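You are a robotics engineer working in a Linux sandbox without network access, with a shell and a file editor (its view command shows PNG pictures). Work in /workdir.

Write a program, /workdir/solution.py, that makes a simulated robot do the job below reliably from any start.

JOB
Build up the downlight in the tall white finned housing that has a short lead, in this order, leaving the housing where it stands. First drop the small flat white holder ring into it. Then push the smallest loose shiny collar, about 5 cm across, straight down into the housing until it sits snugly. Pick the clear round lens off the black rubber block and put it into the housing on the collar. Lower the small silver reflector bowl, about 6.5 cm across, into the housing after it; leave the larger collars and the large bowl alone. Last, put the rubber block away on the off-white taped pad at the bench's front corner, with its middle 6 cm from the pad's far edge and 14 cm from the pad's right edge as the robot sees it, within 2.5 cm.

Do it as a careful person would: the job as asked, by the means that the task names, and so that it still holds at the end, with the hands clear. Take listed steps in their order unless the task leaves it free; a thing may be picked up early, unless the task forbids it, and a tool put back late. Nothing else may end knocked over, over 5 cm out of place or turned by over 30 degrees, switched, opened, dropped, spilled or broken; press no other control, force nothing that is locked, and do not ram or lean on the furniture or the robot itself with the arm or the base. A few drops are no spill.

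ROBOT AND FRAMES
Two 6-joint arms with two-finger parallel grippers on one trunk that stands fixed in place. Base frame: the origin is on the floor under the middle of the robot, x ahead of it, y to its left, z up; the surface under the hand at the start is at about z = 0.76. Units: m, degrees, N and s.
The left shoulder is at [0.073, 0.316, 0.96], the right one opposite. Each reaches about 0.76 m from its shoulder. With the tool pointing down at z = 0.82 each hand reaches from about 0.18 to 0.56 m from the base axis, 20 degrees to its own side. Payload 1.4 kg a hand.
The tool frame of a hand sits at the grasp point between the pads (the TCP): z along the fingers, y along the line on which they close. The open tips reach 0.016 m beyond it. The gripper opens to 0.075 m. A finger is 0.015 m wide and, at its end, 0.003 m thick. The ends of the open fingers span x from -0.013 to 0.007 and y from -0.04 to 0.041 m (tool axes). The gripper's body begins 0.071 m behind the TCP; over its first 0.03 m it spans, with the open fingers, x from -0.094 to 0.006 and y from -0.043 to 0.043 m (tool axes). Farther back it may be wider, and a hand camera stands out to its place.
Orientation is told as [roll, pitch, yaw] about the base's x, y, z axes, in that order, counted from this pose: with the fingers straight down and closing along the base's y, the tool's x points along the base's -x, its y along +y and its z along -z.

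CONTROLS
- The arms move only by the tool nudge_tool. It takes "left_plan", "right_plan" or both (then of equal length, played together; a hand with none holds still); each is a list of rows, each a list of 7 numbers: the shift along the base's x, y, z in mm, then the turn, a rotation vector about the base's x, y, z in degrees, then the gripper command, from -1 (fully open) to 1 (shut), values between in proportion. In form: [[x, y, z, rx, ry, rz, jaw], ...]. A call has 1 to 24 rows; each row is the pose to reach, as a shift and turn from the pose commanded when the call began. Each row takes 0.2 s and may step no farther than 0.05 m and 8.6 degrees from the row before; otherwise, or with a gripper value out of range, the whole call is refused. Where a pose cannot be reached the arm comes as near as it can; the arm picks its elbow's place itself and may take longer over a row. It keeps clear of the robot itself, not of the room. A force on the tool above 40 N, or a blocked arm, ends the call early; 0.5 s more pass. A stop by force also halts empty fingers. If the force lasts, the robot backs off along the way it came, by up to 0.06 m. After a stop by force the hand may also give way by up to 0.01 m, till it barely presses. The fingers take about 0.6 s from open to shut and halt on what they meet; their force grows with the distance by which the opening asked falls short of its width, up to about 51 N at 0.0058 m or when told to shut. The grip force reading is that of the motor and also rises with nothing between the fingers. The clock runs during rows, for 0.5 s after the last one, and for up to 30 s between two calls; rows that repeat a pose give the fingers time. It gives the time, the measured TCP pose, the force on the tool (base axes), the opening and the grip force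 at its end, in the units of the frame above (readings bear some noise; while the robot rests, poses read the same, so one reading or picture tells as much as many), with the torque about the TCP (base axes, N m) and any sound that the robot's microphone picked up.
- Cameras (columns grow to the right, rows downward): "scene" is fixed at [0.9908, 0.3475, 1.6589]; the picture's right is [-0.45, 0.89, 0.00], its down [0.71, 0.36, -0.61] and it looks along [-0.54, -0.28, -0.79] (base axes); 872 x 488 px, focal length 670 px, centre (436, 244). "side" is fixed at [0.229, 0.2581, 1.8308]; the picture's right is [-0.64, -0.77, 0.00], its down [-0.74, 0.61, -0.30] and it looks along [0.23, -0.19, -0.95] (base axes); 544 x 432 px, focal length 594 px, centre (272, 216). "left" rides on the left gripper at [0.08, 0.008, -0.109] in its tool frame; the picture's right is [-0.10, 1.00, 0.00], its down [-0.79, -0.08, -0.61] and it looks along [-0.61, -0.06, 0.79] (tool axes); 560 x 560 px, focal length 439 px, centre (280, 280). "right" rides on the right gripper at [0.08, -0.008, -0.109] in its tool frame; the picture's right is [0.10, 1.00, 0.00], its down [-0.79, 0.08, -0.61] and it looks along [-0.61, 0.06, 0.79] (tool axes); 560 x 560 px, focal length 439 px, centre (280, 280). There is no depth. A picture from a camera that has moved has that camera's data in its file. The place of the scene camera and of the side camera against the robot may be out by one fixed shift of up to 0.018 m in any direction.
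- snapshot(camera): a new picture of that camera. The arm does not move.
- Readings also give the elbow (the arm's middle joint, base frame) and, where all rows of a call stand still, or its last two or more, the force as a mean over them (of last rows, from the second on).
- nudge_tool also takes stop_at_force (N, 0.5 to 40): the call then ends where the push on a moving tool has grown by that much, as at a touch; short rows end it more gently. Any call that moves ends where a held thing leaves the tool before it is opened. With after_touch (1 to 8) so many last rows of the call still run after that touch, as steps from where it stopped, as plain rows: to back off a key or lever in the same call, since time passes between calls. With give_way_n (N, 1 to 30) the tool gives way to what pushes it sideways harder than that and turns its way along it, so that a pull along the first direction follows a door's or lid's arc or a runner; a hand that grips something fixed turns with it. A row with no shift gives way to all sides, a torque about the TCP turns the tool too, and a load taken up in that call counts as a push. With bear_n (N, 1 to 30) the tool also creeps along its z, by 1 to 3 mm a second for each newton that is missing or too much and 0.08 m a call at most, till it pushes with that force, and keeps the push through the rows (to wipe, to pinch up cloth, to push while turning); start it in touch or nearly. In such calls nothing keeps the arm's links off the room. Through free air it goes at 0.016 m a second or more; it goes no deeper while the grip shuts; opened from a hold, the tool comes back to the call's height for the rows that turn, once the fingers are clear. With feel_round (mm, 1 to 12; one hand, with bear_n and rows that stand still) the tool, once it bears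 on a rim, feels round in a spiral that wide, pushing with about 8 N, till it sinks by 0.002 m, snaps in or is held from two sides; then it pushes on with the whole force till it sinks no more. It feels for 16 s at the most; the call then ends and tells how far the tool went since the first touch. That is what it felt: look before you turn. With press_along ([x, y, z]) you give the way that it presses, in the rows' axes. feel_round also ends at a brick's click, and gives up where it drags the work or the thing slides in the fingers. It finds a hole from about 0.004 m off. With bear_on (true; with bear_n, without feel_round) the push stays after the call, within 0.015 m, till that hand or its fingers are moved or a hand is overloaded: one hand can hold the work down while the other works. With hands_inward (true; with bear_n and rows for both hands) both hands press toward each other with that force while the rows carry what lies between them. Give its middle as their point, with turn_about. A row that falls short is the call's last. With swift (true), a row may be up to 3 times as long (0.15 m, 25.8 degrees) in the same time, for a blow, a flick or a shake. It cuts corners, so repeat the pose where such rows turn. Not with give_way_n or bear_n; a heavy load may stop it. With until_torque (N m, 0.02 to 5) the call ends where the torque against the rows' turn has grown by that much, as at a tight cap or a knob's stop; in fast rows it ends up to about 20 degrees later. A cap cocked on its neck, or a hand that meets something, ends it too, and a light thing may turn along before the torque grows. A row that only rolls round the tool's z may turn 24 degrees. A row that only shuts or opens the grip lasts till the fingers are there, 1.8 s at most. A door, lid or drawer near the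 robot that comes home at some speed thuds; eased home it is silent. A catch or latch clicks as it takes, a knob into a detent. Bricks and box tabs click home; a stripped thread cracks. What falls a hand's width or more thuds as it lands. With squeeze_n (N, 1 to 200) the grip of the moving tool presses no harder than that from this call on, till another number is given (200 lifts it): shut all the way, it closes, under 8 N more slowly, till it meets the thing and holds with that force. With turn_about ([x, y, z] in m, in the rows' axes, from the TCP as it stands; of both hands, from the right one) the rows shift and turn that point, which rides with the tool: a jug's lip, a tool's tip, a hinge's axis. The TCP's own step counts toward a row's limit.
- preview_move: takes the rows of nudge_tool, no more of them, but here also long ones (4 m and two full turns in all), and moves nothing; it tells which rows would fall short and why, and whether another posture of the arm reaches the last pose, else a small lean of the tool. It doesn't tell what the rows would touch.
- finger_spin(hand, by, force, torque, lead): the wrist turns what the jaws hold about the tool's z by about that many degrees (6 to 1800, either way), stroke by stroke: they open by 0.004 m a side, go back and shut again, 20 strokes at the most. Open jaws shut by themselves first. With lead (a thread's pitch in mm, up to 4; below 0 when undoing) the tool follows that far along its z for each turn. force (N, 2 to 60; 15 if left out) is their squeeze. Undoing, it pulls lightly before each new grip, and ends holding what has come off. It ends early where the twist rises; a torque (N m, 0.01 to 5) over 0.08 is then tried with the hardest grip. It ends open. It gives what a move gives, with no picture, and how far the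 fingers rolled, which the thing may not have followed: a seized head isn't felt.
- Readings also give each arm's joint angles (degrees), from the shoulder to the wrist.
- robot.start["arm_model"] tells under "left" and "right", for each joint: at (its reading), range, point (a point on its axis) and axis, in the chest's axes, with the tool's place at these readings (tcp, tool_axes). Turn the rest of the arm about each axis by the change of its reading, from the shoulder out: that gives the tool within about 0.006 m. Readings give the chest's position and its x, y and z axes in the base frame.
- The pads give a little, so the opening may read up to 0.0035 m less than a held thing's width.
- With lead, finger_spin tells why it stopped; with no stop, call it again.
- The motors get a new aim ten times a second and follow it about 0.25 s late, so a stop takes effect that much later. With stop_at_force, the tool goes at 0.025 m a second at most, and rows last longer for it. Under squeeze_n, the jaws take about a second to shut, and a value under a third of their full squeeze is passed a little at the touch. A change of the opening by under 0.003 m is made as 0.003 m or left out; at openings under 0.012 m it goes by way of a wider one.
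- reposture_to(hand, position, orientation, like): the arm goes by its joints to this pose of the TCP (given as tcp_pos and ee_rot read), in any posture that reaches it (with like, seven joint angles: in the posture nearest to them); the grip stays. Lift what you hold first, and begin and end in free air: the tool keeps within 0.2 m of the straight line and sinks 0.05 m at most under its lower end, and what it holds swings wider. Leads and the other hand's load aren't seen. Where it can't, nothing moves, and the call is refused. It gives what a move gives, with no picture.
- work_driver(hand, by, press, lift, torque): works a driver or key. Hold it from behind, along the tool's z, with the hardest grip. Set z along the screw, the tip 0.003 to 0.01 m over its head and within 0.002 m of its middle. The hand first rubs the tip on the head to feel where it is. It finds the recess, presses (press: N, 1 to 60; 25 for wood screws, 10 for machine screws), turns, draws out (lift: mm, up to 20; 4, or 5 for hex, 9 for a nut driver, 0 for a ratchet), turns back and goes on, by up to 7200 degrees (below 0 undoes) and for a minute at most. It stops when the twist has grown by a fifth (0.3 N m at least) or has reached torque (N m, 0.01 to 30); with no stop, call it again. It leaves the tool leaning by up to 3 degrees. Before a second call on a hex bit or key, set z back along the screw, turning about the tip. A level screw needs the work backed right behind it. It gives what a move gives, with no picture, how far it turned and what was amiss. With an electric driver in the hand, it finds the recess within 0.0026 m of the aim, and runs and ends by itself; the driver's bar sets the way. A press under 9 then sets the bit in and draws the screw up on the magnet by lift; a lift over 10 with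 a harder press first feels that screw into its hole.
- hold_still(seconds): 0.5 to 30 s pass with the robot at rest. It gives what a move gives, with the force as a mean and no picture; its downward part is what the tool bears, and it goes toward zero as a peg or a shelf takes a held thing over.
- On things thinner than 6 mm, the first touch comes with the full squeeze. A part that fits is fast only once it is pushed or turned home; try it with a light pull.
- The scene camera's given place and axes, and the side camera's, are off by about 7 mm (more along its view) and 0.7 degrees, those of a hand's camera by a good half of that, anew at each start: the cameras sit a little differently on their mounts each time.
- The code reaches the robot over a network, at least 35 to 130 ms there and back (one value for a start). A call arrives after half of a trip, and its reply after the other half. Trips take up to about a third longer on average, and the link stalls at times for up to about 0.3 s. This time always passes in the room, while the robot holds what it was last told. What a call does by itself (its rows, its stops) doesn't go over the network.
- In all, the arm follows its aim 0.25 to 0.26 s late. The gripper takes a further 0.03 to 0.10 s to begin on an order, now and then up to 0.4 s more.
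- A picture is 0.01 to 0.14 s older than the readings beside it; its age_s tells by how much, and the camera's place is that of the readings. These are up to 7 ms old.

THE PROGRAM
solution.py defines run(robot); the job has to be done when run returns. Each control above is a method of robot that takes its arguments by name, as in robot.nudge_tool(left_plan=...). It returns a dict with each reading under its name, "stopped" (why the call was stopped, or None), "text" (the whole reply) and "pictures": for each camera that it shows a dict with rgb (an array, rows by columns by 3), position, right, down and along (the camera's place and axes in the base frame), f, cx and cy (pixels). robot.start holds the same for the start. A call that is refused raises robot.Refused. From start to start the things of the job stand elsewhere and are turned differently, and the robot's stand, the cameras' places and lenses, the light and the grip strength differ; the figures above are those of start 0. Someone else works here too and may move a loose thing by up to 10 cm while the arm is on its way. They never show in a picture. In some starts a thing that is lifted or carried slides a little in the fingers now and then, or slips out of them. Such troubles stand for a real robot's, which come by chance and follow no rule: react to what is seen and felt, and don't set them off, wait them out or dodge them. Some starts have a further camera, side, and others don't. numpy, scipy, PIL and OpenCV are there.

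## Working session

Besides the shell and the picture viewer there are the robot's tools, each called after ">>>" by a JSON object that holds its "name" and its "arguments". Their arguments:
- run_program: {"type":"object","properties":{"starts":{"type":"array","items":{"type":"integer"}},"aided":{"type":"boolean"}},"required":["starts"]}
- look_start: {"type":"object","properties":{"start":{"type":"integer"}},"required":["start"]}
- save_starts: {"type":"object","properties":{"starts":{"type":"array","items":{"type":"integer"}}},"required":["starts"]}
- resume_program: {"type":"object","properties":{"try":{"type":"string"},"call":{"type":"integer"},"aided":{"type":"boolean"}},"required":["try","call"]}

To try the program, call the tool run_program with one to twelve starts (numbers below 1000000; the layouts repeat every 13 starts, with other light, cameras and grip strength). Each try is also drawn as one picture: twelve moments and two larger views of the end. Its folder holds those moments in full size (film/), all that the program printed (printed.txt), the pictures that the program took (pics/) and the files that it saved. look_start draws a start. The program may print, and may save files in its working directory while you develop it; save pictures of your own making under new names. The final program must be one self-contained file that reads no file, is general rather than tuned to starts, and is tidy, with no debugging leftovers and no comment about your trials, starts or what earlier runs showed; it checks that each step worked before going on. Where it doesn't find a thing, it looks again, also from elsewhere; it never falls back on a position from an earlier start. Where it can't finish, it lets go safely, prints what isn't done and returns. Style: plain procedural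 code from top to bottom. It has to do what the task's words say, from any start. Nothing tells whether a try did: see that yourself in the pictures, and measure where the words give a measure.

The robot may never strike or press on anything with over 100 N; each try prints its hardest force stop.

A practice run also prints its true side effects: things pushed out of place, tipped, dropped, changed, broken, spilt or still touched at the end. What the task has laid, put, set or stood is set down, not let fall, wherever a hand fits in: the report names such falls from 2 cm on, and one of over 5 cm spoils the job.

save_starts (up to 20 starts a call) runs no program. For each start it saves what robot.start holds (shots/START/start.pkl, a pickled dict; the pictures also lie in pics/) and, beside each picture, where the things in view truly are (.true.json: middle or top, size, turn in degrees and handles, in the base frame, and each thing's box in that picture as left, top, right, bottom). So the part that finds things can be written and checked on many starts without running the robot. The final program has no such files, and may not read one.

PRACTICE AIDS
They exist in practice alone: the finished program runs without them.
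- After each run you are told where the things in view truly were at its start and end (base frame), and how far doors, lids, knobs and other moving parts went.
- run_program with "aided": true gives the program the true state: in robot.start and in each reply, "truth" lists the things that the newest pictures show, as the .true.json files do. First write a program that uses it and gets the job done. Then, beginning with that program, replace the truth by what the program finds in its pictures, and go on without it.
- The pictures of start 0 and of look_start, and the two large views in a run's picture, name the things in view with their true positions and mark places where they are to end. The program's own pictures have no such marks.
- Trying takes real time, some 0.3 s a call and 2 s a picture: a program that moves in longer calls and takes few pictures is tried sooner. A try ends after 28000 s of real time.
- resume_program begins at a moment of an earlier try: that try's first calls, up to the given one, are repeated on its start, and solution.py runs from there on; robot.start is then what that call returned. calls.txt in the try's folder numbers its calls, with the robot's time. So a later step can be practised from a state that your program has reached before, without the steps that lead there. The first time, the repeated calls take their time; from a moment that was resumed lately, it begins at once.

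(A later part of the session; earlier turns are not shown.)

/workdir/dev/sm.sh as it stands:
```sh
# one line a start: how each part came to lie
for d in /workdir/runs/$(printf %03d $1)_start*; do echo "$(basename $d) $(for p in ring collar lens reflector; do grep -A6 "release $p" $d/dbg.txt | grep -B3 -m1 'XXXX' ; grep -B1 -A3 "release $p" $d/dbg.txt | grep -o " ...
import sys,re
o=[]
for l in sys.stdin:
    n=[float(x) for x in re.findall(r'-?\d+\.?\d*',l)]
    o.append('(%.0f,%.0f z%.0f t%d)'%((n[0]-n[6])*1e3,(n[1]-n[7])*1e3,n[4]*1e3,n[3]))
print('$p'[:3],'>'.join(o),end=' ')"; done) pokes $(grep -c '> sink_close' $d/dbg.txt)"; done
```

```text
truly, at the end (base frame, m): holder ring middle [0.591, 0.036, 0.778], turned -93.0 degrees; downlight housing middle [0.596, 0.033, 0.794], turned 116.0 degrees; reflector collar middle [0.591, 0.037, 0.79], turned -116.0 degrees; first housing mouth top [0.596, 0.033, 0.775], turned 124.0 degrees; lens middle [0.594, 0.034, 0.805], turned -113.0 degrees; reflector middle [0.596, 0.033, 0.812], turned -95.0 degrees; rubber block middle [0.447, -0.233, 0.774], turned -82.0 degrees; taped work pad top [0.384, -0.232, 0.762], turned -90.0 degrees; electric screwdriver middle [0.376, -0.355, 1.085], turned -60.0 degrees; right start lever middle [0.388, -0.376, 1.057], turned to -0.0 degrees (shut 0.0, open 4.0); right torque collar middle [0.375, -0.355, 0.971], turned to 60.0 degrees (shut 0.0, open 200.0); right driver bit middle [0.375, -0.355, 0.917], turned to -0.0 degrees (shut 0.0, open 360.0); tissue paper middle [0.314, -0.265, 0.762], its own corners [[0.274, -0.246, 0.762], [0.295, -0.305, 0.762], [0.353, -0.283, 0.762], [0.332, -0.225, 0.762]], 100% lying open; tissue paper middle [0.36, 0.306, 0.762], its own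 corners [[0.351, 0.303, 0.764], [0.356, 0.297, 0.76], [0.369, 0.309, 0.76], [0.363, 0.315, 0.76]], 100% lying open
truly, parts that move: right torque collar turns from 0 (shut) to 200 (open) degrees: 60 at the start, 60 to 60 on the way, 60 at the end; right driver bit turns from 0 (shut) to 360 (open) degrees: -0 at the start, -0 to -0 on the way, -0 at the end; right start lever turns from 0 (shut) to 4 (open) degrees: -0 at the start, -0 to -0 on the way, -0 at the end; first housing right screw turns from 1800 (shut) to 0 (open) degrees: -0 at the start, -0 to -0 on the way, -0 at the end
ring: the ring is not to be seen under the hand
done
calls 266 pics 78 real 339 s cpu 27

start 255: the program ran to its end; ended at 221 s after 252 calls; force stops 0; side effects: none; picture: runs/101_start255/film.png
truly, at the start (base frame, m): holder ring middle [0.593, 0.202, 0.762], turned 20.0 degrees; downlight housing middle [0.572, 0.058, 0.794], turned 121.0 degrees; reflector collar middle [0.41, -0.01, 0.774], turned -90.0 degrees; first housing mouth top [0.572, 0.058, 0.775], turned 129.0 degrees; lens middle [0.39, 0.09, 0.785], turned -90.0 degrees; reflector middle [0.43, 0.19, 0.776], turned -90.0 degrees; rubber block middle [0.39, 0.09, 0.772], turned -90.0 degrees; taped work pad top [0.384, -0.232, 0.762], turned -90.0 degrees; right torque collar middle [0.375, -0.355, 0.971], turned to 60.0 degrees (shut 0.0, open 200.0); electric screwdriver middle [0.376, -0.355, 1.085], turned -60.0 degrees; right driver bit middle [0.374, -0.355, 0.917], turned to -0.0 degrees (shut 0.0, open 360.0); tissue paper middle [0.314, -0.265, 0.762], its own corners [[0.274, -0.246, 0.762], [0.295, -0.305, 0.762], [0.353, -0.283, 0.762], [0.332, -0.225,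 0.762]], 100% lying open; right start lever middle [0.388, -0.376, 1.057], turned to -0.0 degrees (shut 0.0, open 4.0); tissue paper middle [0.36, 0.306, 0.762], its own corners [[0.351, 0.303, 0.764], [0.356, 0.297, 0.76], [0.369, 0.308, 0.76], [0.363, 0.315, 0.76]], 100% lying open; large reflector collar middle [0.418, 0.652, 0.78], turned -22.0 degrees; small downlight housing middle [0.541, -0.219, 0.783], turned -90.0 degrees
truly, at the end (base frame, m): holder ring middle [0.572, 0.058, 0.778], turned 10.0 degrees; downlight housing middle [0.572, 0.058, 0.794], turned 121.0 degrees; reflector collar middle [0.572, 0.058, 0.79], turned -115.0 degrees; first housing mouth top [0.572, 0.058, 0.775], turned 129.0 degrees; lens middle [0.574, 0.057, 0.805], turned -117.0 degrees; reflector middle [0.573, 0.058, 0.812], turned -99.0 degrees; rubber block middle [0.447, -0.246, 0.774], turned -83.0 degrees; taped work pad top [0.384, -0.232, 0.762], turned -90.0 degrees; electric screwdriver middle [0.376, -0.355, 1.085], turned -60.0 degrees; right start lever middle [0.388, -0.376, 1.057], turned to -0.0 degrees (shut 0.0, open 4.0); right torque collar middle [0.375, -0.355, 0.971], turned to 60.0 degrees (shut 0.0, open 200.0); right driver bit middle [0.374, -0.355, 0.917], turned to -0.0 degrees (shut 0.0, open 360.0); tissue paper middle [0.314, -0.265, 0.762], its own corners [[0.274, -0.246, 0.762], [0.295, -0.305, 0.762], [0.353, -0.283, 0.762], [0.332, -0.225, 0.762]], 100% lying open; tissue paper middle [0.36, 0.306, 0.762], its own corners [[0.351, 0.303, 0.764], [0.356, 0.297, 0.76], [0.369, 0.308, 0.76], [0.363, 0.315, 0.76]], 100% lying open
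truly, parts that move: right torque collar turns from 0 (shut) to 200 (open) degrees: 60 at the start, 60 to 60 on the way, 60 at the end; right driver bit turns from 0 (shut) to 360 (open) degrees: -0 at the start, -0 to -0 on the way, -0 at the end; right start lever turns from 0 (shut) to 4 (open) degrees: -0 at the start, -0 to -0 on the way, -0 at the end
done
calls 252 pics 72 real 326 s cpu 24
```

```bash
cd /workdir; sh dev/sm.sh 101; python3 dev/t39.py '/workdir/runs/101_start*/dbg.txt' | tail -14; grep -n -v '^      \.' runs/101_start251/dbg.txt | cut -c1-220 | head -90
```

```text
101_start244 rin (-4,1 z805 t2)>(-4,1 z776 t0) col (-4,1 z783 t2)>(-4,1 z776 t0) len (-2,0 z808 t1)>(-2,1 z804 t0) ref (0,0 z795 t0)>(0,0 z795 t0)  pokes 1
101_start245 rin (-4,2 z806 t3)>(-4,2 z776 t0) col (-3,2 z784 t3)>(-3,1 z776 t0) len (-2,1 z804 t2)>(-2,0 z804 t0) ref (0,0 z795 t1)>(0,0 z795 t1)  pokes 1
101_start246 rin (0,0 z800 t4)>(0,0 z776 t0) col (-1,0 z782 t1)>(0,0 z776 t0) len (-2,0 z807 t2)>(-2,0 z804 t0) ref (0,0 z795 t0)>(0,0 z795 t0)  pokes 1
101_start247 rin (0,-1 z803 t2)>(-1,-1 z776 t0) col (-1,0 z785 t2)>(0,0 z776 t0) len (1,0 z807 t1)>(1,0 z804 t0) ref (0,0 z795 t1)>(0,0 z795 t1)  pokes 1
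101_start248 rin (0,-1 z801 t2)>(0,-1 z776 t0) col (0,0 z781 t2)>(0,0 z776 t0) len (2,-1 z806 t1)>(2,-1 z804 t0) ref (-1,0 z795 t1)>(-1,0 z795 t1)  pokes 1
101_start249 rin (-1,0 z805 t2)>(-1,1 z776 t0) col (-1,1 z783 t3)>(-2,2 z776 t0) len (0,1 z808 t1)>(0,1 z804 t0) ref (0,0 z795 t1)>(0,0 z795 t1)  pokes 1
101_start250 rin (0,0 z804 t3)>(0,0 z776 t0) col (1,0 z783 t1) len (3,0 z806 t0)>(3,0 z804 t0) ref (0,0 z793 t2)>(0,0 z793 t2)  pokes 1
101_start251 rin  col (-5,1 z785 t3) len (1,-1 z805 t3)>(1,-1 z804 t4) ref (0,0 z794 t1)  pokes 1
101_start252 rin (1,0 z805 t3)>(1,0 z776 t0) col (2,0 z786 t2)>(3,0 z776 t0) len (4,-1 z807 t1)>(4,-1 z804 t0) ref (0,0 z794 t1)>(0,0 z794 t1)  pokes 1
101_start253 rin (2,-2 z803 t1)>(2,-2 z776 t0) col (4,-2 z784 t2)>(4,-2 z776 t0) len (4,-3 z809 t1)>(4,-3 z804 t0) ref (0,0 z795 t1)>(0,0 z795 t1)  pokes 1
101_start254 rin (-5,3 z808 t2)>(-5,3 z776 t0) col (-5,4 z784 t2)>(-5,4 z776 t0) len (-2,2 z806 t0)>(-2,1 z804 t0) ref (0,0 z795 t1)>(0,0 z794 t1)  pokes 1
101_start255 rin (-3,1 z808 t0)>(0,0 z776 t0) col (0,0 z784 t2) len (2,-1 z806 t0)>(2,0 z804 t0) ref (1,0 z795 t1)>(1,0 z795 t1)  pokes 1
   tilt0 mean    2.00 sd  0.63  corr fallu -0.42 fallv -0.38 landu -0.14 landv -0.20
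    bot0 mean  783.60 sd  1.36  corr fallu  0.27 fallv -0.04 landu  0.53 landv  0.09
   tilt1 mean    0.00 sd  0.00  corr fallu   nan fallv   nan landu   nan landv   nan
lastmove mean    0.00 sd  0.00  corr fallu   nan fallv   nan landu   nan landv   nan
101_start245 [500.1  -0.1   0.2  -0.3   0.3  -0.9   0.9   0.3   1.3  -0.6   3.  784.    0.    0. ]
101_start246 [529.4   0.6  -0.1   0.4   0.9   0.3  -0.9  -0.3   0.    0.    1.  782.    0.    0. ]
101_start247 [592.7   0.   -0.7   0.4   1.    0.2  -0.2   1.    0.8   1.2   2.  785.    0.    0. ]
101_start248 [526.   -0.   -0.2  -0.3   0.    0.   -0.4   0.9  -0.4   0.9   2.  781.    0.    0. ]
101_start249 [485.9  -0.5  -0.1  -0.3  -1.4   0.3   0.    0.   -1.4   0.3   3.  783.    0.    0. ]
101_start250 [447.9  -0.    0.2   0.    0.    0.    0.9   0.5   0.9   0.5   1.  783.    0.    0. ]
101_start252 [556.6   1.3   0.7   0.1   0.9   0.3   0.9   0.3   1.9   0.7   2.  786.    0.    0. ]
101_start253 [602.8  -0.1  -0.4   0.2   0.    0.    1.7   1.    1.7   1.    2.  784.    0.    0. ]
101_start254 [594.7   0.2   0.5   0.1   0.    0.   -0.5   0.9  -0.5   0.9   2.  784.    0.    0. ]
101_start255 [561.8  -0.    0.3  -0.9  -0.9  -0.5   0.    0.   -0.9  -0.5   2.  784.    0.    0. ]
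3:> locate ['housing'] t=0.0 call=2
7:> calibrate_mount [] t=7.7 call=8
8:<  tip [536.8 187.  950.5] gap 74.89999999999999 F [-4.3  1.3 -1.3] True
9:   [0] confirm housing [625.9 159.8 829.6] d [-2.6  1.3  2.6] tilt [-0.6 -0. ]  q 0.97 err [-0.1  1.8  2.6]
10:> build_in ['ring'] t=7.7 call=11
11:> locate ['ring'] t=7.7 call=11
14:   [1] confirm ring [551.1 357.5 764.8] d [-0.9 -0.5  1.8] tilt [0.5 0.1]  q 0.98 err [-0.9  3.5  1.8]
15:> take ['ring', 29] t=12.3 call=16
19:   [2] confirm ring [552.1 353.7 764.3] d [ 0.7 -2.4 -0.6] tilt [ 0.3 -0.5]  q 0.99 err [ 0.1 -0.3  1.3]
21:   [3] confirm ring [552.  351.6 763.7] d [ 0.3 -1.8 -0.5] tilt [-0.  0.]  q 0.99 err [-0.  -2.4  0.7]
25:   [4] see_load ring [549.3 350.8 780.3] d [ 0.  -0.2  0.1] tilt [0.1 1.2]  q 0.88 err [ 0.3 -2.2  2.3]
26:> put_in ['ring'] t=22.0 call=26
27:> line_up [0.0025] t=22.0 call=26
31:  STOPPED reposture_to stopped (left hand): the held thing left the tool; the commanded pose is now the measured one 
33:< raised line_up RuntimeError('stopped (left hand): the held thing left the tool; the commanded pose is now the measured one')
34:< raised put_in RuntimeError('stopped (left hand): the held thing left the tool; the commanded pose is now the measured one')
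35:ring: stopped (left hand): the held thing left the tool; the commanded pose is now the measured one
36:> let_go [] t=26.5 call=30
38:> look_inside ['ring'] t=31.5 call=33
40:   [5] look_inside housing [628.6 156.1 830.6] d [ 2.7 -5.2  1.3] tilt [-0.5  0.4]  q 0.92 err [ 2.6 -1.9  3.6]
41:   [6] look_inside ring [614.2 158.8 783.3] d [-14.1   3.2   1.7] tilt [-0.3 -0.3]  q 0.53 err [ 2.2 -2.2  4.3]
42:<  tip [658.9 173.3 921.6] gap 74.89999999999999 F [-3.5  0.2 -0.9] [-14.1   3.1   0. ]
43:> centre_ring [] t=32.9 call=35
47:   [7] confirm housing [624.6 154.4 830.4] d [-1.3 -6.8  1.2] tilt [-0.5  0. ]  q 0.98 err [-1.4 -3.6  3.4]
52:   [8] confirm housing [624.5 153.8 830.3] d [-0.1 -0.8 -0. ] tilt [-0.   0.1]  q 0.81 err [-1.5 -4.2  3.3]
54:> touch_down [np.float64(0.7733391542270265)] t=46.1 call=45
60:<  tip [625.7 153.2 782.1] gap 0.0 F [ 5.  -1.   0.3] None
63:> look_inside ['ring'] t=52.1 call=52
66:   [9] look_inside housing [628.5 157.3 831.1] d [4.  3.5 0.8] tilt [-0.   0.2]  q 0.94 err [ 2.5 -0.7  4.1]
67:   [10] look_inside ring [614.3 159.7 787.1] d [-14.1   2.5   5. ] tilt [-2.   0.6]  q 0.53 err [ 1.3 -1.3  8.1]
68:<  tip [657.5 167.3 927.5] gap 0.0 F [-0.5 -0.7 -1.3] [-14.1   2.5   0. ]
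69:> centre_ring [] t=54.5 call=55
73:   [11] confirm housing [624.7 156.5 830.2] d [ 0.2  2.7 -0.2] tilt [ 0. -0.]  q 0.99 err [-1.3 -1.5  3.2]
75:   [12] confirm housing [624.8 156.2 828.9] d [ 0.1 -0.3 -1.2] tilt [-0.1  0.1]  q 0.84 err [-1.2 -1.8  1.9]
79:> touch_down [np.float64(0.7719268037737591)] t=62.3 call=64
83:<  tip [626.  154.6 781.3] gap 0.0 F [-2.   0.4 -0.1] None
86:> look_inside ['ring'] t=66.5 call=69
89:   [13] look_inside housing [627.9 155.7 830.9] d [ 3.2 -0.4  2. ] tilt [0.1 0.2]  q 0.93 err [ 1.9 -2.3  3.9]
90:   [14] look_inside ring [614.1 158.2 787.2] d [-13.6   2.4   5.3] tilt [-2.3  0.3]  q 0.56 err [ 1.1 -2.8  8.2]
91:<  tip [658.1 169.2 923.8] gap 0.0 F [ 5.7 -0.8 -0.8] [-13.6   2.4   0. ]
92:> build_in ['collar'] t=68.9 call=72
93:> locate ['collar'] t=68.9 call=72
97:   [15] confirm collar [410.1  44.7 789.3] d [-0.9  0.2  1.3] tilt [0.9 0.3]  q 0.79 err [0.1 4.7 1.3]
98:> take ['collar', 29] t=74.1 call=78
102:   [16] confirm collar [407.   36.6 790.9] d [-3.9 -5.6  1.1] tilt [-0.4  0.8]  q 0.94 err [-3.  -3.4  2.9]
106:   [17] confirm collar [409.3  34.9 791.7] d [ 1.7 -2.   0.8] tilt [-0.1 -1.1]  q 0.89 err [-0.7 -5.1  3.7]
109:   [18] confirm collar [407.5  34.7 791.5] d [-0.9 -0.3 -0.1] tilt [-0.   0.1]  q 0.88 err [-2.5 -5.3  3.5]
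113:   [19] see_load collar [406.8  36.6 810.4] d [0.4 1.1 0.6] tilt [-1.2 -0.1]  q 0.89 err [-2.2 -4.4  5.4]
114:> put_in ['collar'] t=93.3 call=93
115:> line_up [0.0025] t=93.3 call=93
122:   [20] see_load collar [624.2 156.2 870.9] d [0. 0. 0.] tilt [-1.7  0.2]  q 0.76 err [-1.8 -2.8  4.9]
123:   [21] confirm housing [623.8 154.7 830. ] d [-1.  -1.5  1.1] tilt [0.5 0.3]  q 0.96 err [-2.2 -3.3  3. ]
125:   [22] see_load collar [624.7 154.2 862.5] d [-0.4 -0.6 -2.1] tilt [-2.3  0.3]  q 0.77 err [-2.3 -2.8  2.5]
126:   [23] confirm housing [623.3 154.6 828.1] d [-0.7  0.3 -2. ] tilt [0.1 0.3]  q 0.95 err [-2.7 -3.4  1.1]
127:> sink_loose [0.0005] t=100.3 call=102
130:   [24] confirm housing [624.  154.5 829.8] d [ 0.5 -0.   1.8] tilt [-0.  -0.4]  q 0.82 err [-2.  -3.5  2.8]
132:   [25] confirm housing [624.6 155.6 829.8] d [0.6 1.1 0. ] tilt [ 0.1 -0. ]  q 0.82 err [-1.4 -2.4  2.8]
134:   [26] confirm housing [624.5 155.3 829.8] d [-0.2 -0.3 -0. ] tilt [-0.1 -0. ]  q 0.78 err [-1.5 -2.7  2.8]
135:  release collar top [618.6 156.8 815.7] off [-1.7 -0.3  6.8]
136:  TRUE [('collar', [0.621, 0.159, 0.801], 3, [0.785, 0.817]), ('housing', [0.626, 0.158, 0.794], 0, [0.76, 0.828])]
139:  TRUE [('collar', [0.62, 0.158, 0.792], 4, [0.776, 0.808]), ('housing', [0.626, 0.158, 0.794], 0, [0.76, 0.828])]
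141:> look_inside ['collar'] t=108.4 call=112
144:   [27] look_inside housing [628.4 156.8 830.8] d [3.9 1.6 1. ] tilt [0.1 0.2]  q 0.93 err [ 2.4 -1.2  3.8]
145:   [28] look_inside collar [622.7 157.1 809.2] d [-5.5  0.2  2.5] tilt [0.3 1.1]  q 0.61 err [ 2.7 -0.9  5.2]
146:   [29] look_inside ring [625.4 161.  792.8] d [-2.8  4.  11.1] tilt [0.4 0.2]  q 0.45 err [12.4 -0.  13.8]
147:<  tip [658.3 167.7 924.2] gap 30.700000000000003 F [-4.9  0.7 -1.4] [-5.6  0.2  0. ]
148:> press_collar [] t=110.7 call=115
152:   [30] confirm housing [624.1 155.7 829.6] d [-0.3  0.4 -0.1] tilt [-0.1  0.2]  q 0.95 err [-1.9 -2.3  2.6]
156:   [31] confirm housing [624.4 154.6 830.1] d [ 0.2 -1.1  0.5] tilt [ 0.1 -0.2]  q 0.92 err [-1.6 -3.4  3.1]
163:<  tip [618.3 153.9 844.2] gap 0.0 F [12.9 -3.2 -0.1] None
164:> look_inside ['collar'] t=123.1 call=129
167:   [32] look_inside housing [628.4 156.7 830.6] d [4.  2.1 0.5] tilt [0.2 0.1]  q 0.94 err [ 2.4 -1.3  3.6]
168:   [33] look_inside collar [624.3 157.2 804.7] d [-4.   0.4 -1.9] tilt [2.4 3.1]  q 0.64 err [ 4.3 -0.8  0.7]
169:   [34] look_inside ring [625.1 161.1 791.1] d [-3.2  4.2  9.5] tilt [-0.2  1.3]  q 0.51 err [12.1  0.1 12.1]
170:<  tip [658.  166.4 921.9] gap 0.0 F [3.2 0.  0.2] [-4.   0.4 -0. ]
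171:> build_in ['lens'] t=125.4 call=132
172:> locate ['lens'] t=125.4 call=132
176:   [35] confirm lens [388.4 144.4 787.4] d [-0.1 -0.6  0.4] tilt [ 0.4 -0.3]  q 0.94 err [-1.6  4.4  0.4]
177:> take ['lens', 29] t=130.2 call=138
179:   [36] take block [388.9 144.7 784.4] d [1.2 1.5 0. ] tilt [0.  0.1] yaw 2 q 0.94 err [-1.1  4.7  0.4]
182:   [37] confirm lens [389.3 136.4 788.5] d [ 1.7 -6.8  1.1] tilt [-0.2 -0.5]  q 0.88 err [-0.7 -3.6  1.5]
184:   [38] confirm lens [388.7 135.8 788.4] d [-0.2 -0.7 -0. ] tilt [-0.  -0.2]  q 0.91 err [-1.3 -4.2  1.4]
188:   [39] see_load lens [387.4 136.4 807.6] d [ 0.  -0.   0.1] tilt [-0.4 -0. ]  q 0.80 err [-0.6 -3.6  1.6]
189:> put_in ['lens'] t=140.2 call=149
190:> line_up [0.0025] t=140.2 call=149
196:   [40] see_load lens [624.3 154.3 849. ] d [0. 0. 0.] tilt [ 0.1 -0.1]  q 0.50 err [-1.7 -2.7  4. ]
197:   [41] confirm housing [624.  155.2 830.3] d [-0.4  0.6  0.2] tilt [0.1 0.7]  q 0.94 err [-2.  -2.8  3.3]
199:   [42] see_load lens [623.9 155.1 837.9] d [0. 0. 0.] tilt [ 0.2 -0.1]  q 0.70 err [-2.1 -2.9  1.9]
200:   [43] confirm housing [624.  155.1 828.9] d [-0.4 -0.1 -1.4] tilt [0.1 0. ]  q 0.92 err [-2.  -2.9  1.9]
201:> sink_loose [0.001] t=146.6 call=157
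numpy/lib/_function_base_impl.py:3065: RuntimeWarning: invalid value encountered in divide
  c /= stddev[:, None]
numpy/lib/_function_base_impl.py:3066: RuntimeWarning: invalid value encountered in divide
  c /= stddev[None, :]
```

```bash
cd /workdir; cat dev/p3.py
```

```text
# ---------------------------------------------------------------- pictures

def as_view(picture):
    grey = cv2.GaussianBlur(np.asarray(picture["rgb"], np.float32).mean(2), (0, 0), 0.8)
    return dict(grey=grey, slopes=np.gradient(grey)[::-1], free=np.ones(grey.shape, np.uint8), f=picture["f"],
                centre=np.array([picture["cx"], picture["cy"]]) - 0.5, position=np.array(picture["position"], float),
                axes=np.array([picture["right"], picture["down"], picture["along"]], float))


def project(view, points):
    local = (points - view["position"]) @ view["axes"].T
    return view["centre"] + view["f"] * local[..., :2] / np.maximum(local[..., 2:], 1e-3)


def sample(image, pixels):
    return map_coordinates(image, [pixels[..., 1], pixels[..., 0]], order=1, mode="constant")


def cover(view, points, margin=5):
    """Marks the part of the picture that the hull of the points takes up as hidden."""
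    hull = cv2.convexHull(np.clip(project(view, points), -3000, 3000).astype(np.int32))
    cv2.fillConvexPoly(view["free"], hull, 0)
    cv2.polylines(view["free"], [hull], True, 0, 2 * margin)


def hide(view, name, top):
    """Returns the view without what the thing takes up in it."""
    view, thing = dict(view, free=view["free"].copy()), THINGS[name]
    cover(view, np.vstack([top + (thing["radius"] + 0.0015) * ring_of(16) - drop * UP for drop in (0, thing["height"])]), 2)
    return view


def hand_view(arm):
    """A picture from the hand, with the camera's pose corrected and the gripper masked."""
    view = as_view(arm["robot"].snapshot(camera=arm["side"])["pictures"][arm["side"]])
    position, rotation = view["position"] + view["axes"].T @ arm["camera"][0], view["axes"].T @ arm["camera"][1]
    tool = arm["lean"] @ rotation @ TOOL_DOWN
    view["position"] = position + arm["lean"] @ (view["position"] - position) + tool @ arm["mount"]
    view["axes"] = view["axes"] @ arm["lean"].T
    view.update(tcp=position, tool=tool, gap=float(reading(arm, "finger_gap")))
    for side in (-1, 1):
        for k in range(len(FINGER) - 1):
            cover(view, position + finger_corners(FINGER[k:k + 2], view["gap"], side) @ tool.T)
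    cover(view, position + box([-0.094, 0.007], [-0.07, 0.07], [-0.052, -0.1]) @ tool.T)
    return view


def normals(view, points, tangents, outward):
    pixels = project(view, points)
    along = project(view, points + 1e-4 * tangents) - pixels
    across = np.stack([along[:, 1], -along[:, 0]], 1) / (np.linalg.norm(along, axis=1)[:, None] + 1e-12)
    side = np.sum(across * (project(view, points + 1e-4 * outward) - pixels), 1)
    return pixels, across * np.sign(side)[:, None]


def nearest_edges(view, pixels, across, polarity, reach):
    """Looks along each normal for the nearest edge that runs the right way. Returns the edges and their strength."""
    offsets = np.arange(-reach - 0.25, reach + 0.3, 0.25)
    places = pixels[:, None] + offsets[:, None] * across[:, None]
    x, y = (sample(slope, places) for slope in view["slopes"])
    slope, skew = x * across[:, :1] + y * across[:, 1:], np.abs(x * across[:, 1:] - y * across[:, :1])
    slope = np.where(polarity[:, None] == 0, np.abs(slope), slope * polarity[:, None])
    before, peak, after = slope[:, :-2], slope[:, 1:-1], slope[:, 2:]
    strength = peak * (peak >= before) * (peak > after) * (skew[:, 1:-1] < 0.4 * peak)
    best = np.arange(len(pixels)), np.argmax(np.sqrt(np.clip(strength, 0, 12)) * np.exp(-(offsets[1:-1] / reach) ** 2), 1)
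    fine = 0.5 * (before - after)[best] / np.minimum((before - 2 * peak + after)[best], -1e-6)
    return pixels + (offsets[1:-1][best[1]] + 0.25 * np.clip(fine, -1, 1))[:, None] * across, strength[best]


def fit_edges(view, outline, guess, spread, reaches, slack=1.0):
    """Fits outline(values) -> (points, tangents, outward, polarity, visible) to the picture's edges.

    The rows of spread are the likely errors of the guess.
    Returns the values and the share of the visible outline that lies on an edge.
    """
    values, used = np.array(guess, float), np.zeros(len(spread))
    for reach in reaches:
        points, tangents, outward, polarity, visible = outline(values)
        pixels, across = normals(view, points, tangents, outward)
        seen = visible & (sample(view["free"], pixels) > 0)
        edges, strength = nearest_edges(view, pixels, across, polarity, reach)
        weight, scale = seen * np.clip(strength / 4 - 0.25, 0, 1), max(0.35, reach / 5)
        slopes = np.array([np.sum((project(view, outline(values + 0.01 * step)[0]) - pixels) * across, 1)
                           for step in spread]).T / 0.01
        miss, change = np.sum((pixels - edges) * across, 1), np.zeros(len(spread))
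        for _ in range(5):
            robust = weight / (1 + ((miss + slopes @ change) / scale) ** 2) / (3 * scale) ** 2
            change = np.linalg.solve(slopes.T @ (slopes * robust[:, None]) + np.eye(len(spread)),
                                     -slopes.T @ (robust * miss) - used)
        values, used = values + change @ spread, used + change
    good = seen & (strength > 2) & (np.abs(miss + slopes @ change) < slack)
    return values, good.sum() / max(seen.sum(), 0.4 * visible.sum(), 1)


def best_fit(view, outline, starts, shifts, spread):
    """Tries each start of an outline at every shift, and fits the few that match the picture's edges best."""
    x, y = view["slopes"]
    steep = np.hypot(x, y) + 1e-3
    strong, disc = np.clip(steep / 3 - 0.33, 0, 1) * view["free"], cv2.getStructuringElement(cv2.MORPH_ELLIPSE, (5, 5))
    facing = np.array([cv2.dilate(strong * np.clip(((x * a + y * b) / steep - 0.87) / 0.1, 0, 1), disc)
                       for a, b, _ in ring_of(16).tolist()])
    matches = []
    for start in starts:
        points, tangents, outward, polarity, visible = outline(start)
        keep = np.flatnonzero(visible)[::2]
        across = normals(view, points, tangents, outward)[1][keep] * np.where(polarity[keep] < 0, -1, 1)[:, None]
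        way = np.round(np.arctan2(across[:, 1], across[:, 0]) * 8 / np.pi).astype(int) % 16
        pixels = np.clip(np.round(project(view, points[keep] + shifts[:, None])), 0, np.array(x.shape[::-1]) - 1).astype(int)
        scores = np.maximum(*(facing[k, pixels[..., 1], pixels[..., 0]]
                              for k in (way, (way + 8 * (polarity[keep] == 0)) % 16))).mean(1)
        matches += [(scores[k], np.r_[start[:3] + shifts[k], start[3:]]) for k in np.argsort(-scores)[:3]]
    starts = [start for _, start in sorted(matches, key=lambda match: -match[0])[:8]] + starts[:1]
    return max((fit_edges(view, outline, start, spread, (5, 4, 3, 2, 2)) for start in starts), key=lambda fit: fit[1])


def calibrate_mount(arm, view):
    """Finds where the hand's camera sits from the outline of the open fingers."""
    rows = []
    for side in (-1, 1):
        corners = np.array([(-0.019, 0, -0.004), (0.001, 0, 0.016), (0.007, 0, 0.016), (0.007, 0.0025, 0.016),
                            (0.007, 0.0066, -0.004)])
        corners = (corners + [0, view["gap"] / 2, 0]) * [1, side, 1]
        outward = [(0, -side, 0), (0, -side, 0), (0, 0, 1), (0, side, 0)]
        for a, b, out, count in zip(corners, corners[1:], outward, (14, 4, 4, 14)):
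            rows += [(a + (b - a) * (k + 0.5) / count, (b - a) / np.linalg.norm(b - a), out) for k in range(count)]
    points, tangents, outward = (np.array(column) @ view["tool"].T for column in zip(*rows))
    ones = np.ones(len(points))

    def outline(shift):
        return view["tcp"] + points + shift, tangents, outward, ones, ones > 0

    view = dict(view, free=np.ones_like(view["free"]))
    side = np.arange(-12, 13) * 0.001
    shift, quality = best_fit(view, outline, [np.zeros(3)], box(side, side, side[::3]) @ view["axes"], 0.01 * np.eye(3))
    if quality > 0.6:
        arm["mount"] = arm["mount"] - view["tool"].T @ shift
    return quality > 0.6


def round_outline(view, thing, circles):
    """The circles of a round thing as a function of (place, tilt about x and y, unused yaw)."""
    spokes = ring_of(72)
    local = np.vstack([radius * spokes + height * UP for radius, height, _ in circles])
    outward = np.vstack([spokes] * len(circles))
    tangents = np.cross(UP, outward)
    polarity = np.repeat([circle[2] for circle in circles], len(spokes))

    def outline(values):
        rotation = turn([values[3], values[4], 0])
        points = values[:3] + local @ rotation.T
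        rays, visible = (view["position"] - points) @ rotation, np.ones(len(local), bool)
        for height, radius in thing.get("solid", []):
            passing = local + rays * ((height - local[:, 2]) / rays[:, 2])[:, None]
            visible &= (height <= local[:, 2]) | (np.hypot(*passing.T[:2]) > radius + 0.001)
        return points, tangents @ rotation.T, outward @ rotation.T, polarity, visible

    return outline


def block_outline(view):
    """The silhouette of the block as a function of (place, tilt about x and y, yaw)."""
    rows = []
    for along, first, second in (np.roll(np.eye(3), k, 0) for k in range(3)):
        for a, b in ((first, second), (first, -second), (-first, second), (-first, -second)):
            rows += [((a + b + share * along) * (BLOCK - 0.001) / 2 - BLOCK * UP / 2, along, a, b)
                     for share in np.linspace(-0.85, 0.85, int(along @ BLOCK / 0.0025))]
    columns = [np.array(column) for column in zip(*rows)]

    def outline(values):
        rotation = turn([values[3], values[4], 0]) @ turn([0, 0, values[5]])
        local, tangents, a, b = (column @ rotation.T for column in columns)
        rays = view["position"] - values[:3] - local
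        return values[:3] + local, tangents, a + b, np.ones(len(a)), np.sum(rays * a, 1) * np.sum(rays * b, 1) < 0

    return outline


def outlines_of(view, name):
    if name == "block":
        return [block_outline(view)]
    thing = THINGS[name]
    return [round_outline(view, thing, thing[face]) for face in ("circles", "underside") if face in thing]


def best_of(fits):
    """The best fit of a thing: its place, its tilt, its yaw and how much of its outline fits."""
    values, quality = max(fits, key=lambda fit: fit[1])
    return dict(top=values[:3], tilt=np.r_[values[3:5], 0], yaw=values[5], quality=quality)


def measure_standing(view, name, guess, span, depth=0.016, tilt=3.0):
    """Fits a thing that stands about level, within span of a guess across the line of sight and depth in height."""
    distance = np.linalg.norm(guess - view["position"])
    sight, pitch = (guess - view["position"]) / distance, 3.5 * distance / view["f"]
    steep = min(sight[2], -0.3)
    side, along = (np.arange(-round(extent / step), round(extent / step) + 1) * step
                   for extent, step in ((span, pitch), (-depth / steep, 0.008)))
    level = view["axes"][:2] - np.outer(view["axes"][:2, 2] / steep, sight)
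    shifts = box(side, side, along) @ np.vstack([level, sight])
    starts = [np.r_[guess, 0, 0, yaw] for yaw in (range(-90, 90, 6) if name == "block" else [0])]
    spread = np.diag([0.02, 0.02, max(depth, 0.0003), tilt, tilt, 10])
    return best_of(best_fit(view, outline, starts, shifts, spread) for outline in outlines_of(view, name))


def posts_yaw(view, collar):
    """The yaw at which the fingers close along the line of the collar's posts. None if their tops and sides don't show."""
    spokes, drops, scores = ring_of(12), np.outer(np.arange(0.0015, 0.009, 0.001), UP), []
    nudges = box([-1, 0, 1], [-1, 0, 1], [0])[:, None, :2]
    for yaw in range(0, 360, 2):
        top = collar + turn([0, 0, yaw]) @ [0, POSTS_APART / 2, 0]
        flank = np.cross(UP, top - view["position"]) / level_distance(top, view["position"])
        outward = np.vstack([spokes, [flank] * len(drops), [-flank] * len(drops)])
        points = top + POST_RADIUS * outward - np.vstack([0 * spokes, drops, drops])
        pixels, across = normals(view, points, np.vstack([np.cross(UP, spokes), drops, drops]), outward)
        x, y = (sample(slope, pixels + nudges) for slope in view["slopes"])
        facing = (x * across[:, 0] + y * across[:, 1]) / np.maximum(np.hypot(x, y), 3)
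        # The tops are lighter than what lies round them.
        facing[:, :len(spokes)] = np.minimum(facing[:, :len(spokes)], 0)
        scores.append((facing ** 4).mean(1).max())
    both = np.reshape(scores, (2, -1)).mean(0)
    return 2.0 * both.argmax() if both.max() > 0.5 else None


def measure_inside(view, housing, name):
    """Fits a part on its seat, as seen through the housing's mouth. Returns how far off the middle it lies, or None."""
    upright, mouth = turn(housing["tilt"]), np.zeros_like(view["free"])
    cv2.fillConvexPoly(mouth, project(view, housing["top"] + MOUTH * ring_of(36) @ upright.T).astype(np.int32), 1)
    view, seat = dict(view, free=view["free"] & mouth), housing["top"] - THINGS[name]["seat"] * upright @ UP
    if name == "reflector":
        # Its outline is much like the lens's, but its light side covers the dark gap round the collar.
        part = measure_standing(view, name, seat, 0.005, depth=0.001, tilt=2.0)
        bands = (project(view, housing["top"] - 0.02 * UP + radius * ring_of(72)) for radius in (0.027, 0.0335))
        inner, outer = (np.median(sample(view["grey"], band)[sample(view["free"], band) > 0]) for band in bands)
        there = inner > outer
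    else:
        part = measure_standing(view, name, seat, 0.016 if name == "ring" else 0.012, depth=0.004)
        there = part["quality"] > (0.7 if name == "lens" else 0.45)
    if there and name == "collar":
        # The bare ring has edges that pass for the collar's.
        ring = housing["top"] - THINGS["ring"]["seat"] * upright @ UP
        there = measure_standing(view, "ring", ring, 0.016, depth=0.004)["quality"] < 0.66
    return upright.T @ (part["top"] - seat) * FLAT if there else None


def measure_held(view, name, guess, axis, enough):
    """Fits a thing in the fingers. Unless enough of it fits as before, it has shifted with the pads or slid down them."""
    closing, outlines = view["tool"][:, 1], outlines_of(view, name)
    before = np.r_[guess, turn_onto(UP, axis)[:2], np.degrees(np.arctan2(-closing[0], closing[1]))]
    still = np.diag([1e-4, 1e-4, 1e-4, 0.2, 0.2, 3])
    found = best_of((before, fit_edges(view, outline, before, still, (2, 2), 1.5)[1]) for outline in outlines)
    if found["quality"] > enough:
        return found
    # Too little of the flat parts shows to tell their distance from the camera, so they keep their place outward.
    ways, spread = np.array([closing, UP, np.cross(closing, UP)]), np.diag([0.002, 0.002, 0.002, 1.5, 1.5, 3.0])
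    spread[:3, :3] = ways * [[0.002], [0.002], [0.00015 if name in ("ring", "lens") else 0.002]]
    shifts = box(np.arange(-3, 4), np.arange(-6, 4), [0]) @ ways * 0.001
    return best_of(best_fit(view, outline, [before], shifts, spread) for outline in outlines)


def top_view(view, image, low, size, height, cell):
    """The picture as seen from straight above, for things at the given height."""
    x, y = np.mgrid[:size[0], :size[1]] * cell
    pixels = project(view, np.stack([x + low[0], y + low[1], np.full(x.shape, height)], -1)).astype(np.float32)
    return cv2.remap(image, pixels[..., 0], pixels[..., 1], cv2.INTER_LINEAR)


def search(view, name, top, low, high, cell=0.0015):
    """Places between two corners where the picture looks like the thing, as (score, place), the best first."""
    size, layers, total = tuple(int(n) for n in (np.subtract(high, low) / cell)), {}, 0
    fineness = cell * view["f"] / (view["position"][2] - top)
    grey = cv2.GaussianBlur(view["grey"], (0, 0), max(0.1, 0.3 * fineness))
    for cue, radius, height, width, weight in THINGS[name]["looks"]:
        if height not in layers:
            light = cv2.GaussianBlur(np.log(top_view(view, grey, low, size, top + height, cell) + 15), (0, 0), 0.6)
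            free = cv2.erode(top_view(view, view["free"], low, size, top + height, cell), np.ones((5, 5)))
            dark = np.minimum((cv2.morphologyEx(light, cv2.MORPH_CLOSE, np.ones((47, 47))) - light) / 0.4, 1)
            layers[height] = dark, np.array(np.gradient(light)), free.astype(np.float32)
        dark, slopes, free = layers[height]
        half = int((radius + 3 * width) / cell) + 2
        spokes = np.mgrid[-half:half + 1, -half:half + 1].astype(np.float32)
        length = np.maximum(np.hypot(*spokes), 1e-3)
        band = np.exp(-0.5 * ((length * cell - radius) / width) ** 2)
        band /= band.sum()
        steep = np.hypot(*slopes)
        pairs = dict(edge=zip(slopes / np.maximum(steep, 0.05), band * spokes / length),
                     busy=[(np.minimum(steep / 0.08, 1), band)], dark=[(dark, band)])[cue]
        share = cv2.filter2D(free, -1, band, borderType=cv2.BORDER_CONSTANT)
        value = sum(cv2.filter2D(image * free, -1, kernel, borderType=cv2.BORDER_CONSTANT) for image, kernel in pairs)
        total = total + np.where(share > 0.35, weight * value / np.maximum(share, 0.7 if cue == "edge" else 0.1), -9)
    peaks = np.argwhere((total == maximum_filter(total, 25)) & (total > 0.45))
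    return sorted(((float(total[tuple(peak)]), np.r_[low + peak * cell, top]) for peak in peaks), key=lambda p: -p[0])


def pad_goal(view):
    """Where the block belongs as this picture has it, from the pad's far and right edges; None if they don't show."""
    low, size, cell = np.array([0.05, -0.65]), (190, 250), 0.004
    free = top_view(view, view["free"], low, size, PAD_TOP, cell).astype(np.float32)
    light = np.log(top_view(view, view["grey"], low, size, PAD_TOP, cell) + 15)
    light = np.clip(light - np.median(light[free > 0]), -0.1, 0.5) * free
    grid, matches = np.moveaxis(np.mgrid[-60:61, -60:61] * cell, 0, -1), []
    for yaw in range(-30, 31, 5):
        beyond = (np.abs(grid @ turn([0, 0, yaw])[:2, :2]) - PAD / 2).max(-1)
        inner, outer = (beyond < 0) & (beyond > -0.04), (beyond > 0) & (beyond < 0.03)
        score = cv2.filter2D(light, -1, (inner / inner.sum() - outer / outer.sum()).astype(np.float32))
        matches.append((score.max(), *(low + cell * np.array(np.unravel_index(score.argmax(), size))), yaw))
    score, *guess = max(matches)
    shares = np.linspace(-0.9, 0.9, 50)[:, None]
    outward = np.repeat([[1.0, 0, 0], [0, -1.0, 0], [0, 1.0, 0]], len(shares), 0)
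    tangents = np.cross(UP, outward)
    unit = outward + np.vstack([shares] * 3) * tangents

    def outline(values):
        rotation = turn([0, 0, values[2]])
        points = np.r_[values[:2], PAD_TOP] + unit * np.r_[PAD[0], values[3], 0] / 2 @ rotation.T
        return points, tangents @ rotation.T, outward @ rotation.T, -np.ones(len(unit)), np.ones(len(unit), bool)

    values, quality = fit_edges(view, outline, np.r_[guess, PAD[1]], np.diag([0.02, 0.02, 5, 0.015]), (8, 6, 4, 3, 2), 1.5)
    if score < 0.12 or quality < 0.45:
        return None
    return np.r_[values[:2], PAD_TOP] + turn([0, 0, values[2]]) @ ([PAD[0] / 2, -values[3] / 2, 0] + FROM_PAD_EDGES)
```

```bash
cd /workdir; grep -l centre_ring dev/x*.py; cat dev/x50.py dev/x51.py; cat dev/hooks.py; grep -l "> centre_ring" runs/*/dbg.txt | wc -l; ls runs/*/dbg.txt | wc -l; sed -n 38,66p runs/101_start251/dbg.txt | cut -c1-230
```

```text
dev/x21.py

_cc=centre_collar
def centre_collar(arm,site,aside,sw):
    def tr():
        T={x['name']:x for x in arm['robot'].snapshot(camera='scene')['truth']}; T.update({x['name']:x for x in arm['robot'].snapshot(camera='left')['truth']})
        u=turn([0,0,bearing(arm,site['places']['housing'])]); h=T[NM['housing']]; c=T.get(NM['collar'])
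        return np.array(h['centre'])*1e3, (u.T@(np.array(c['centre'])-h['centre'])*1e3,c.get('tilt')) if c else None, u
    a=tr(); _cc(arm,site,aside,sw); b=tr()
    print(' CC seen',(a[2].T@aside*1e3)[:2],'true',a[1],'->',b[1],'housing moved',(b[0]-a[0])[:2],'tilt',least_tilt(arm,site['places']['housing']))
_sl=sink_loose
def sink_loose(arm,site,aside,within):
    if arm['load']['name']=='ring':
        rng=np.random.default_rng(int(site['places']['housing'][0]*1e6))
        aside=turn([0,0,bearing(arm,site['places']['housing'])+rng.choice([90,-90])+rng.uniform(-45,45)])[:,0]*0.005
    return _sl(arm,site,aside,within)
def put_block_away(site): return True

PARTS=['ring','collar']


# ======== development hooks
import pickle, time as _time, traceback
np.set_printoptions(precision=1,suppress=True,linewidth=200)
LOG=[]; _R={}
import builtins
_DBG=open('dbg.txt','w')
def print(*a):
    builtins.print(*a,file=_DBG,flush=True)
    if not str(a[0]).startswith((' ','>','<')): builtins.print(*[str(x)[:90] for x in a])
NM=dict(housing='downlight housing',ring='holder ring',collar='reflector collar',lens='lens',reflector='reflector',block='rubber block')
_as_view=as_view
def as_view(picture):
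    v=_as_view(picture); v['jpg']=cv2.imencode('.png',np.asarray(picture['rgb'],'u1'))[1]; v['id']=_R['n']=_R.get('n',0)+1; return v
def _logged(fn):
    f0=globals()[fn]
    def g(view,name,guess,*a,**k):
        f=f0(view,name,guess,*a,**k)
        import sys; who=sys._getframe(1).f_code.co_name.replace('measure_inside','look_inside')
        t=_R.get('T',{}).get(NM[name]); e=''
        if t and t.get('foot_top_z'): e=(f['top']-np.r_[t['centre'][:2],t['foot_top_z'][0]+THINGS[name]['height']])*1e3
        print(f'   [{len(LOG)}] {who} {name}',f['top']*1e3,'d',(f['top']-guess)*1e3,'tilt',f['tilt'][:2],'yaw %.0f'%f['yaw'] if name=='block' else '','q %.2f'%f['quality'],'err',e)
        LOG.append(dict(tag=who+' '+name,name=name,fn=fn,found=dict(f),args=(guess,*a),kw=k,truth=_R.get('T'),call=_R['calls'],view={k:(np.packbits(v) if k=='free' else v) for k,v in view.items() if k not in('grey','slopes')}))
        return f
    globals()[fn]=g
_logged('measure_standing'); _logged('measure_held')
_drive=drive
def _state(arm,tag):
    T=_R.get('T',{}); h=T.get(NM['housing']); n=_R.get('part'); t=T.get(NM.get(n)); s=''
    if h: s+=' H %s t%s'%(np.array(h['centre'])*1e3,h.get('tilt'))
    if h and t: s+=' %s-H %s bot %.0f t%s'%(n[:3],(np.array(t['centre'])-h['centre'])[:2]*1e3,t['foot_top_z'][0]*1e3,t.get('tilt'))
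    print('      .',_R['calls'],tag,'tip',tip_pose(arm)[0]*1e3,'F',reading(arm,'wrist_force'),'gap %.1f/%.0f'%(reading(arm,'finger_gap')*1e3,reading(arm,'gripper_force')),s.replace('. ',' ').replace('.]',']'))
def drive(arm,aim):
    import sys; who=sys._getframe(2).f_code.co_name+'<'+sys._getframe(3).f_code.co_name
    if arm['load']: _R['part']=arm['load']['name']
    try: _drive(arm,aim)
    finally: _state(arm,who)
_set_gap=set_gap
def set_gap(arm,gap,**k):
    _set_gap(arm,gap,**k); _state(arm,'gap>%.1f'%(gap*1e3))
def _wrap(fn,after=None):
    f=globals()[fn]
    def g(*a,**k):
        arm=a[0] if 'side' in a[0] else a[0]['left']
        print(f"> {fn} {[x for x in a[1:] if isinstance(x,(str,int,float))]} t={arm['reply']['time']} call={_R['calls']}")
        try: r=f(*a,**k)
        except Exception as e:
            print('< raised',fn,repr(e)); raise
        if after: after(arm,a,r)
        return r
    globals()[fn]=g
def _tip(arm,a,r): print('<  tip',tip_pose(arm)[0]*1e3,'gap',reading(arm,'finger_gap')*1e3,'F',reading(arm,'wrist_force'),r if r is None or isinstance(r,(bool,np.bool_)) else (r['off']*1e3,r['tilt']) if isinstance(r,dict) else r*1e3)
for _f in ('locate','take','put_in','let_go','set_down','build_in','put_block_away','line_up','sink_loose','sink_close','centre_ring','centre_collar'): _wrap(_f)
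for _f in ('press_collar','look_inside','touch_down','calibrate_mount'): _wrap(_f,_tip)
_release=release
def release(arm,gap):
    load=arm['load']; print('  release',load['name'],'top',load_top(arm)*1e3,'off',tip_pose(arm)[1]@load['offset']*1e3); _truth(arm,load['name']); _release(arm,gap); _truth(arm,load['name'])
def _truth(arm,n):
    if 'truth' in arm['reply']:
        T={x['name']:x for x in arm['reply']['truth']}
        print('  TRUE',[(k,t['centre'],t.get('tilt'),t.get('foot_top_z')) for k in (n,'housing') for t in [T.get(NM[k])] if t])
_bg=block_and_goal
def block_and_goal(views):
    r=_bg(views); print('  block/goal',[None if x is None else x*1e3 for x in r]); return r
class _Count:
    def __init__(s,r): s.r=r
    def __getattr__(s,k):
        a=getattr(s.r,k)
        if k in ('start','Refused'): return a
        def g(**kw):
            _R['calls']+=1; _R['pics']+=k=='snapshot'; o=a(**kw)
            if 'truth' in o: _R['T']={x['name']:x for x in o['truth']}
            if o['stopped']: print('  STOPPED',k,o['stopped'],o['text'][-200:].replace('\n',' | ') if 0 else '')
            for l in o['text'].split('\n'):
                if 'sound' in l.lower() or 'click' in l or 'thud' in l: print('  SOUND',l[:150])
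            if kw.get('bear_n'): print('  bear',o['left_tcp_pos'],o['left_wrist_force'],o['stopped'],[l for l in o['text'].split('\n') if not l.startswith(('left','right','chest','time','truth'))])
            return o
        return g
_run=run
def run(robot):
    _R.update(calls=0,pics=0); t=_time.time()
    try: _run(_Count(robot))
    finally:
        pickle.dump(LOG,open('log.pkl','wb'))
        print('calls',_R['calls'],'pics',_R['pics'],'real %.0f s'%(_time.time()-t),'cpu %.0f'%_time.process_time())
5
240
> look_inside ['ring'] t=31.5 call=33
      . 34 move<travel tip [658.9 173.3 921.6] F [-3.5  0.2 -0.9] gap 74.9/0  H [626 158 794] t0 rin-H [-14   3] bot 776 t180
   [5] look_inside housing [628.6 156.1 830.6] d [ 2.7 -5.2  1.3] tilt [-0.5  0.4]  q 0.92 err [ 2.6 -1.9  3.6]
   [6] look_inside ring [614.2 158.8 783.3] d [-14.1   3.2   1.7] tilt [-0.3 -0.3]  q 0.53 err [ 2.2 -2.2  4.3]
<  tip [658.9 173.3 921.6] gap 74.89999999999999 F [-3.5  0.2 -0.9] [-14.1   3.1   0. ]
> centre_ring [] t=32.9 call=35
      . 36 gap>0.0 tip [657.  173.7 911.4] F [ 3.  -1.6 -0.1] gap 0.0/0  H [626 158 794] t0 rin-H [-14   3] bot 776 t180
      . 37 move<travel tip [625.6 161.7 876.8] F [ 9.8 -2.4  1.4] gap 0.0/0  H [626 158 794] t0 rin-H [-14   3] bot 776 t180
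      . 38 move<travel tip [624.6 160.4 839.4] F [13.9 -4.3 -0.2] gap 0.0/0  H [626 158 794] t0 rin-H [-14   3] bot 776 t180
   [7] confirm housing [624.6 154.4 830.4] d [-1.3 -6.8  1.2] tilt [-0.5  0. ]  q 0.98 err [-1.4 -3.6  3.4]
      . 40 move<reach_in tip [625.3 155.5 791.5] F [ 2.8 -0.1  2.2] gap 0.0/0  H [626 158 794] t0 rin-H [-14   3] bot 776 t180
      . 41 trim<settle tip [621.1 154.2 786.5] F [ 3.9 -0.7  1.3] gap 0.0/0  H [626 158 794] t0 rin-H [-14   3] bot 776 t180
      . 42 trim<settle tip [621.8 155.3 786.8] F [-1.4  0.6 -1.6] gap 0.0/0  H [626 158 794] t0 rin-H [-14   3] bot 776 t180
      . 43 trim<settle tip [621.6 155.5 788.2] F [-2.5  0.6 -2. ] gap 0.0/0  H [626 158 794] t0 rin-H [-14   3] bot 776 t180
   [8] confirm housing [624.5 153.8 830.3] d [-0.1 -0.8 -0. ] tilt [-0.   0.1]  q 0.81 err [-1.5 -4.2  3.3]
      . 45 trim<settle tip [623.  153.6 783. ] F [-10.6   2.4   1.8] gap 0.0/0  H [626 158 794] t0 rin-H [-14   3] bot 776 t180
> touch_down [np.float64(0.7733391542270265)] t=46.1 call=45
      . 46 trim<touch_down tip [623.7 153.2 782.6] F [-5.   1.4  1.7] gap 0.0/0  H [626 158 794] t0 rin-H [-14   3] bot 776 t180
      . 47 trim<touch_down tip [625.  152.8 781. ] F [-10.5   2.7   1.9] gap 0.0/0  H [626 158 794] t0 rin-H [-14   3] bot 776 t180
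      . 48 trim<touch_down tip [625.5 152.7 780.4] F [-7.2  2.1  3. ] gap 0.0/0  H [626 158 794] t0 rin-H [-14   3] bot 776 t180
      . 49 trim<touch_down tip [625.6 152.9 780.3] F [-6.8  2.1  2.4] gap 0.0/0  H [626 158 794] t0 rin-H [-14   3] bot 776 t180
      . 50 touch_down<g tip [625.7 153.2 782.1] F [ 5.  -1.   0.3] gap 0.0/0  H [626 158 794] t0 rin-H [-13   3] bot 776 t180
<  tip [625.7 153.2 782.1] gap 0.0 F [ 5.  -1.   0.3] None
      . 51 move<centre_ring tip [631.7 151.7 781.7] F [-12.2   3.1   0.5] gap 0.0/0  H [626 158 794] t0 rin-H [-13   3] bot 776 t180
      . 52 move<rise tip [631.5 152.3 845.6] F [-4.   0.9 -2.2] gap 0.0/0  H [626 158 794] t0 rin-H [-13   3] bot 776 t180
> look_inside ['ring'] t=52.1 call=52
      . 53 move<rise tip [634.2 151.2 880.5] F [-3.6  1.6  0. ] gap 0.0/0  H [626 158 794] t0 rin-H [-13   3] bot 776 t180
      . 54 move<travel tip [657.5 167.3 927.5] F [-0.5 -0.7 -1.3] gap 0.0/0  H [626 158 794] t0 rin-H [-13   3] bot 776 t180
   [9] look_inside housing [628.5 157.3 831.1] d [4.  3.5 0.8] tilt [-0.   0.2]  q 0.94 err [ 2.5 -0.7  4.1]
```

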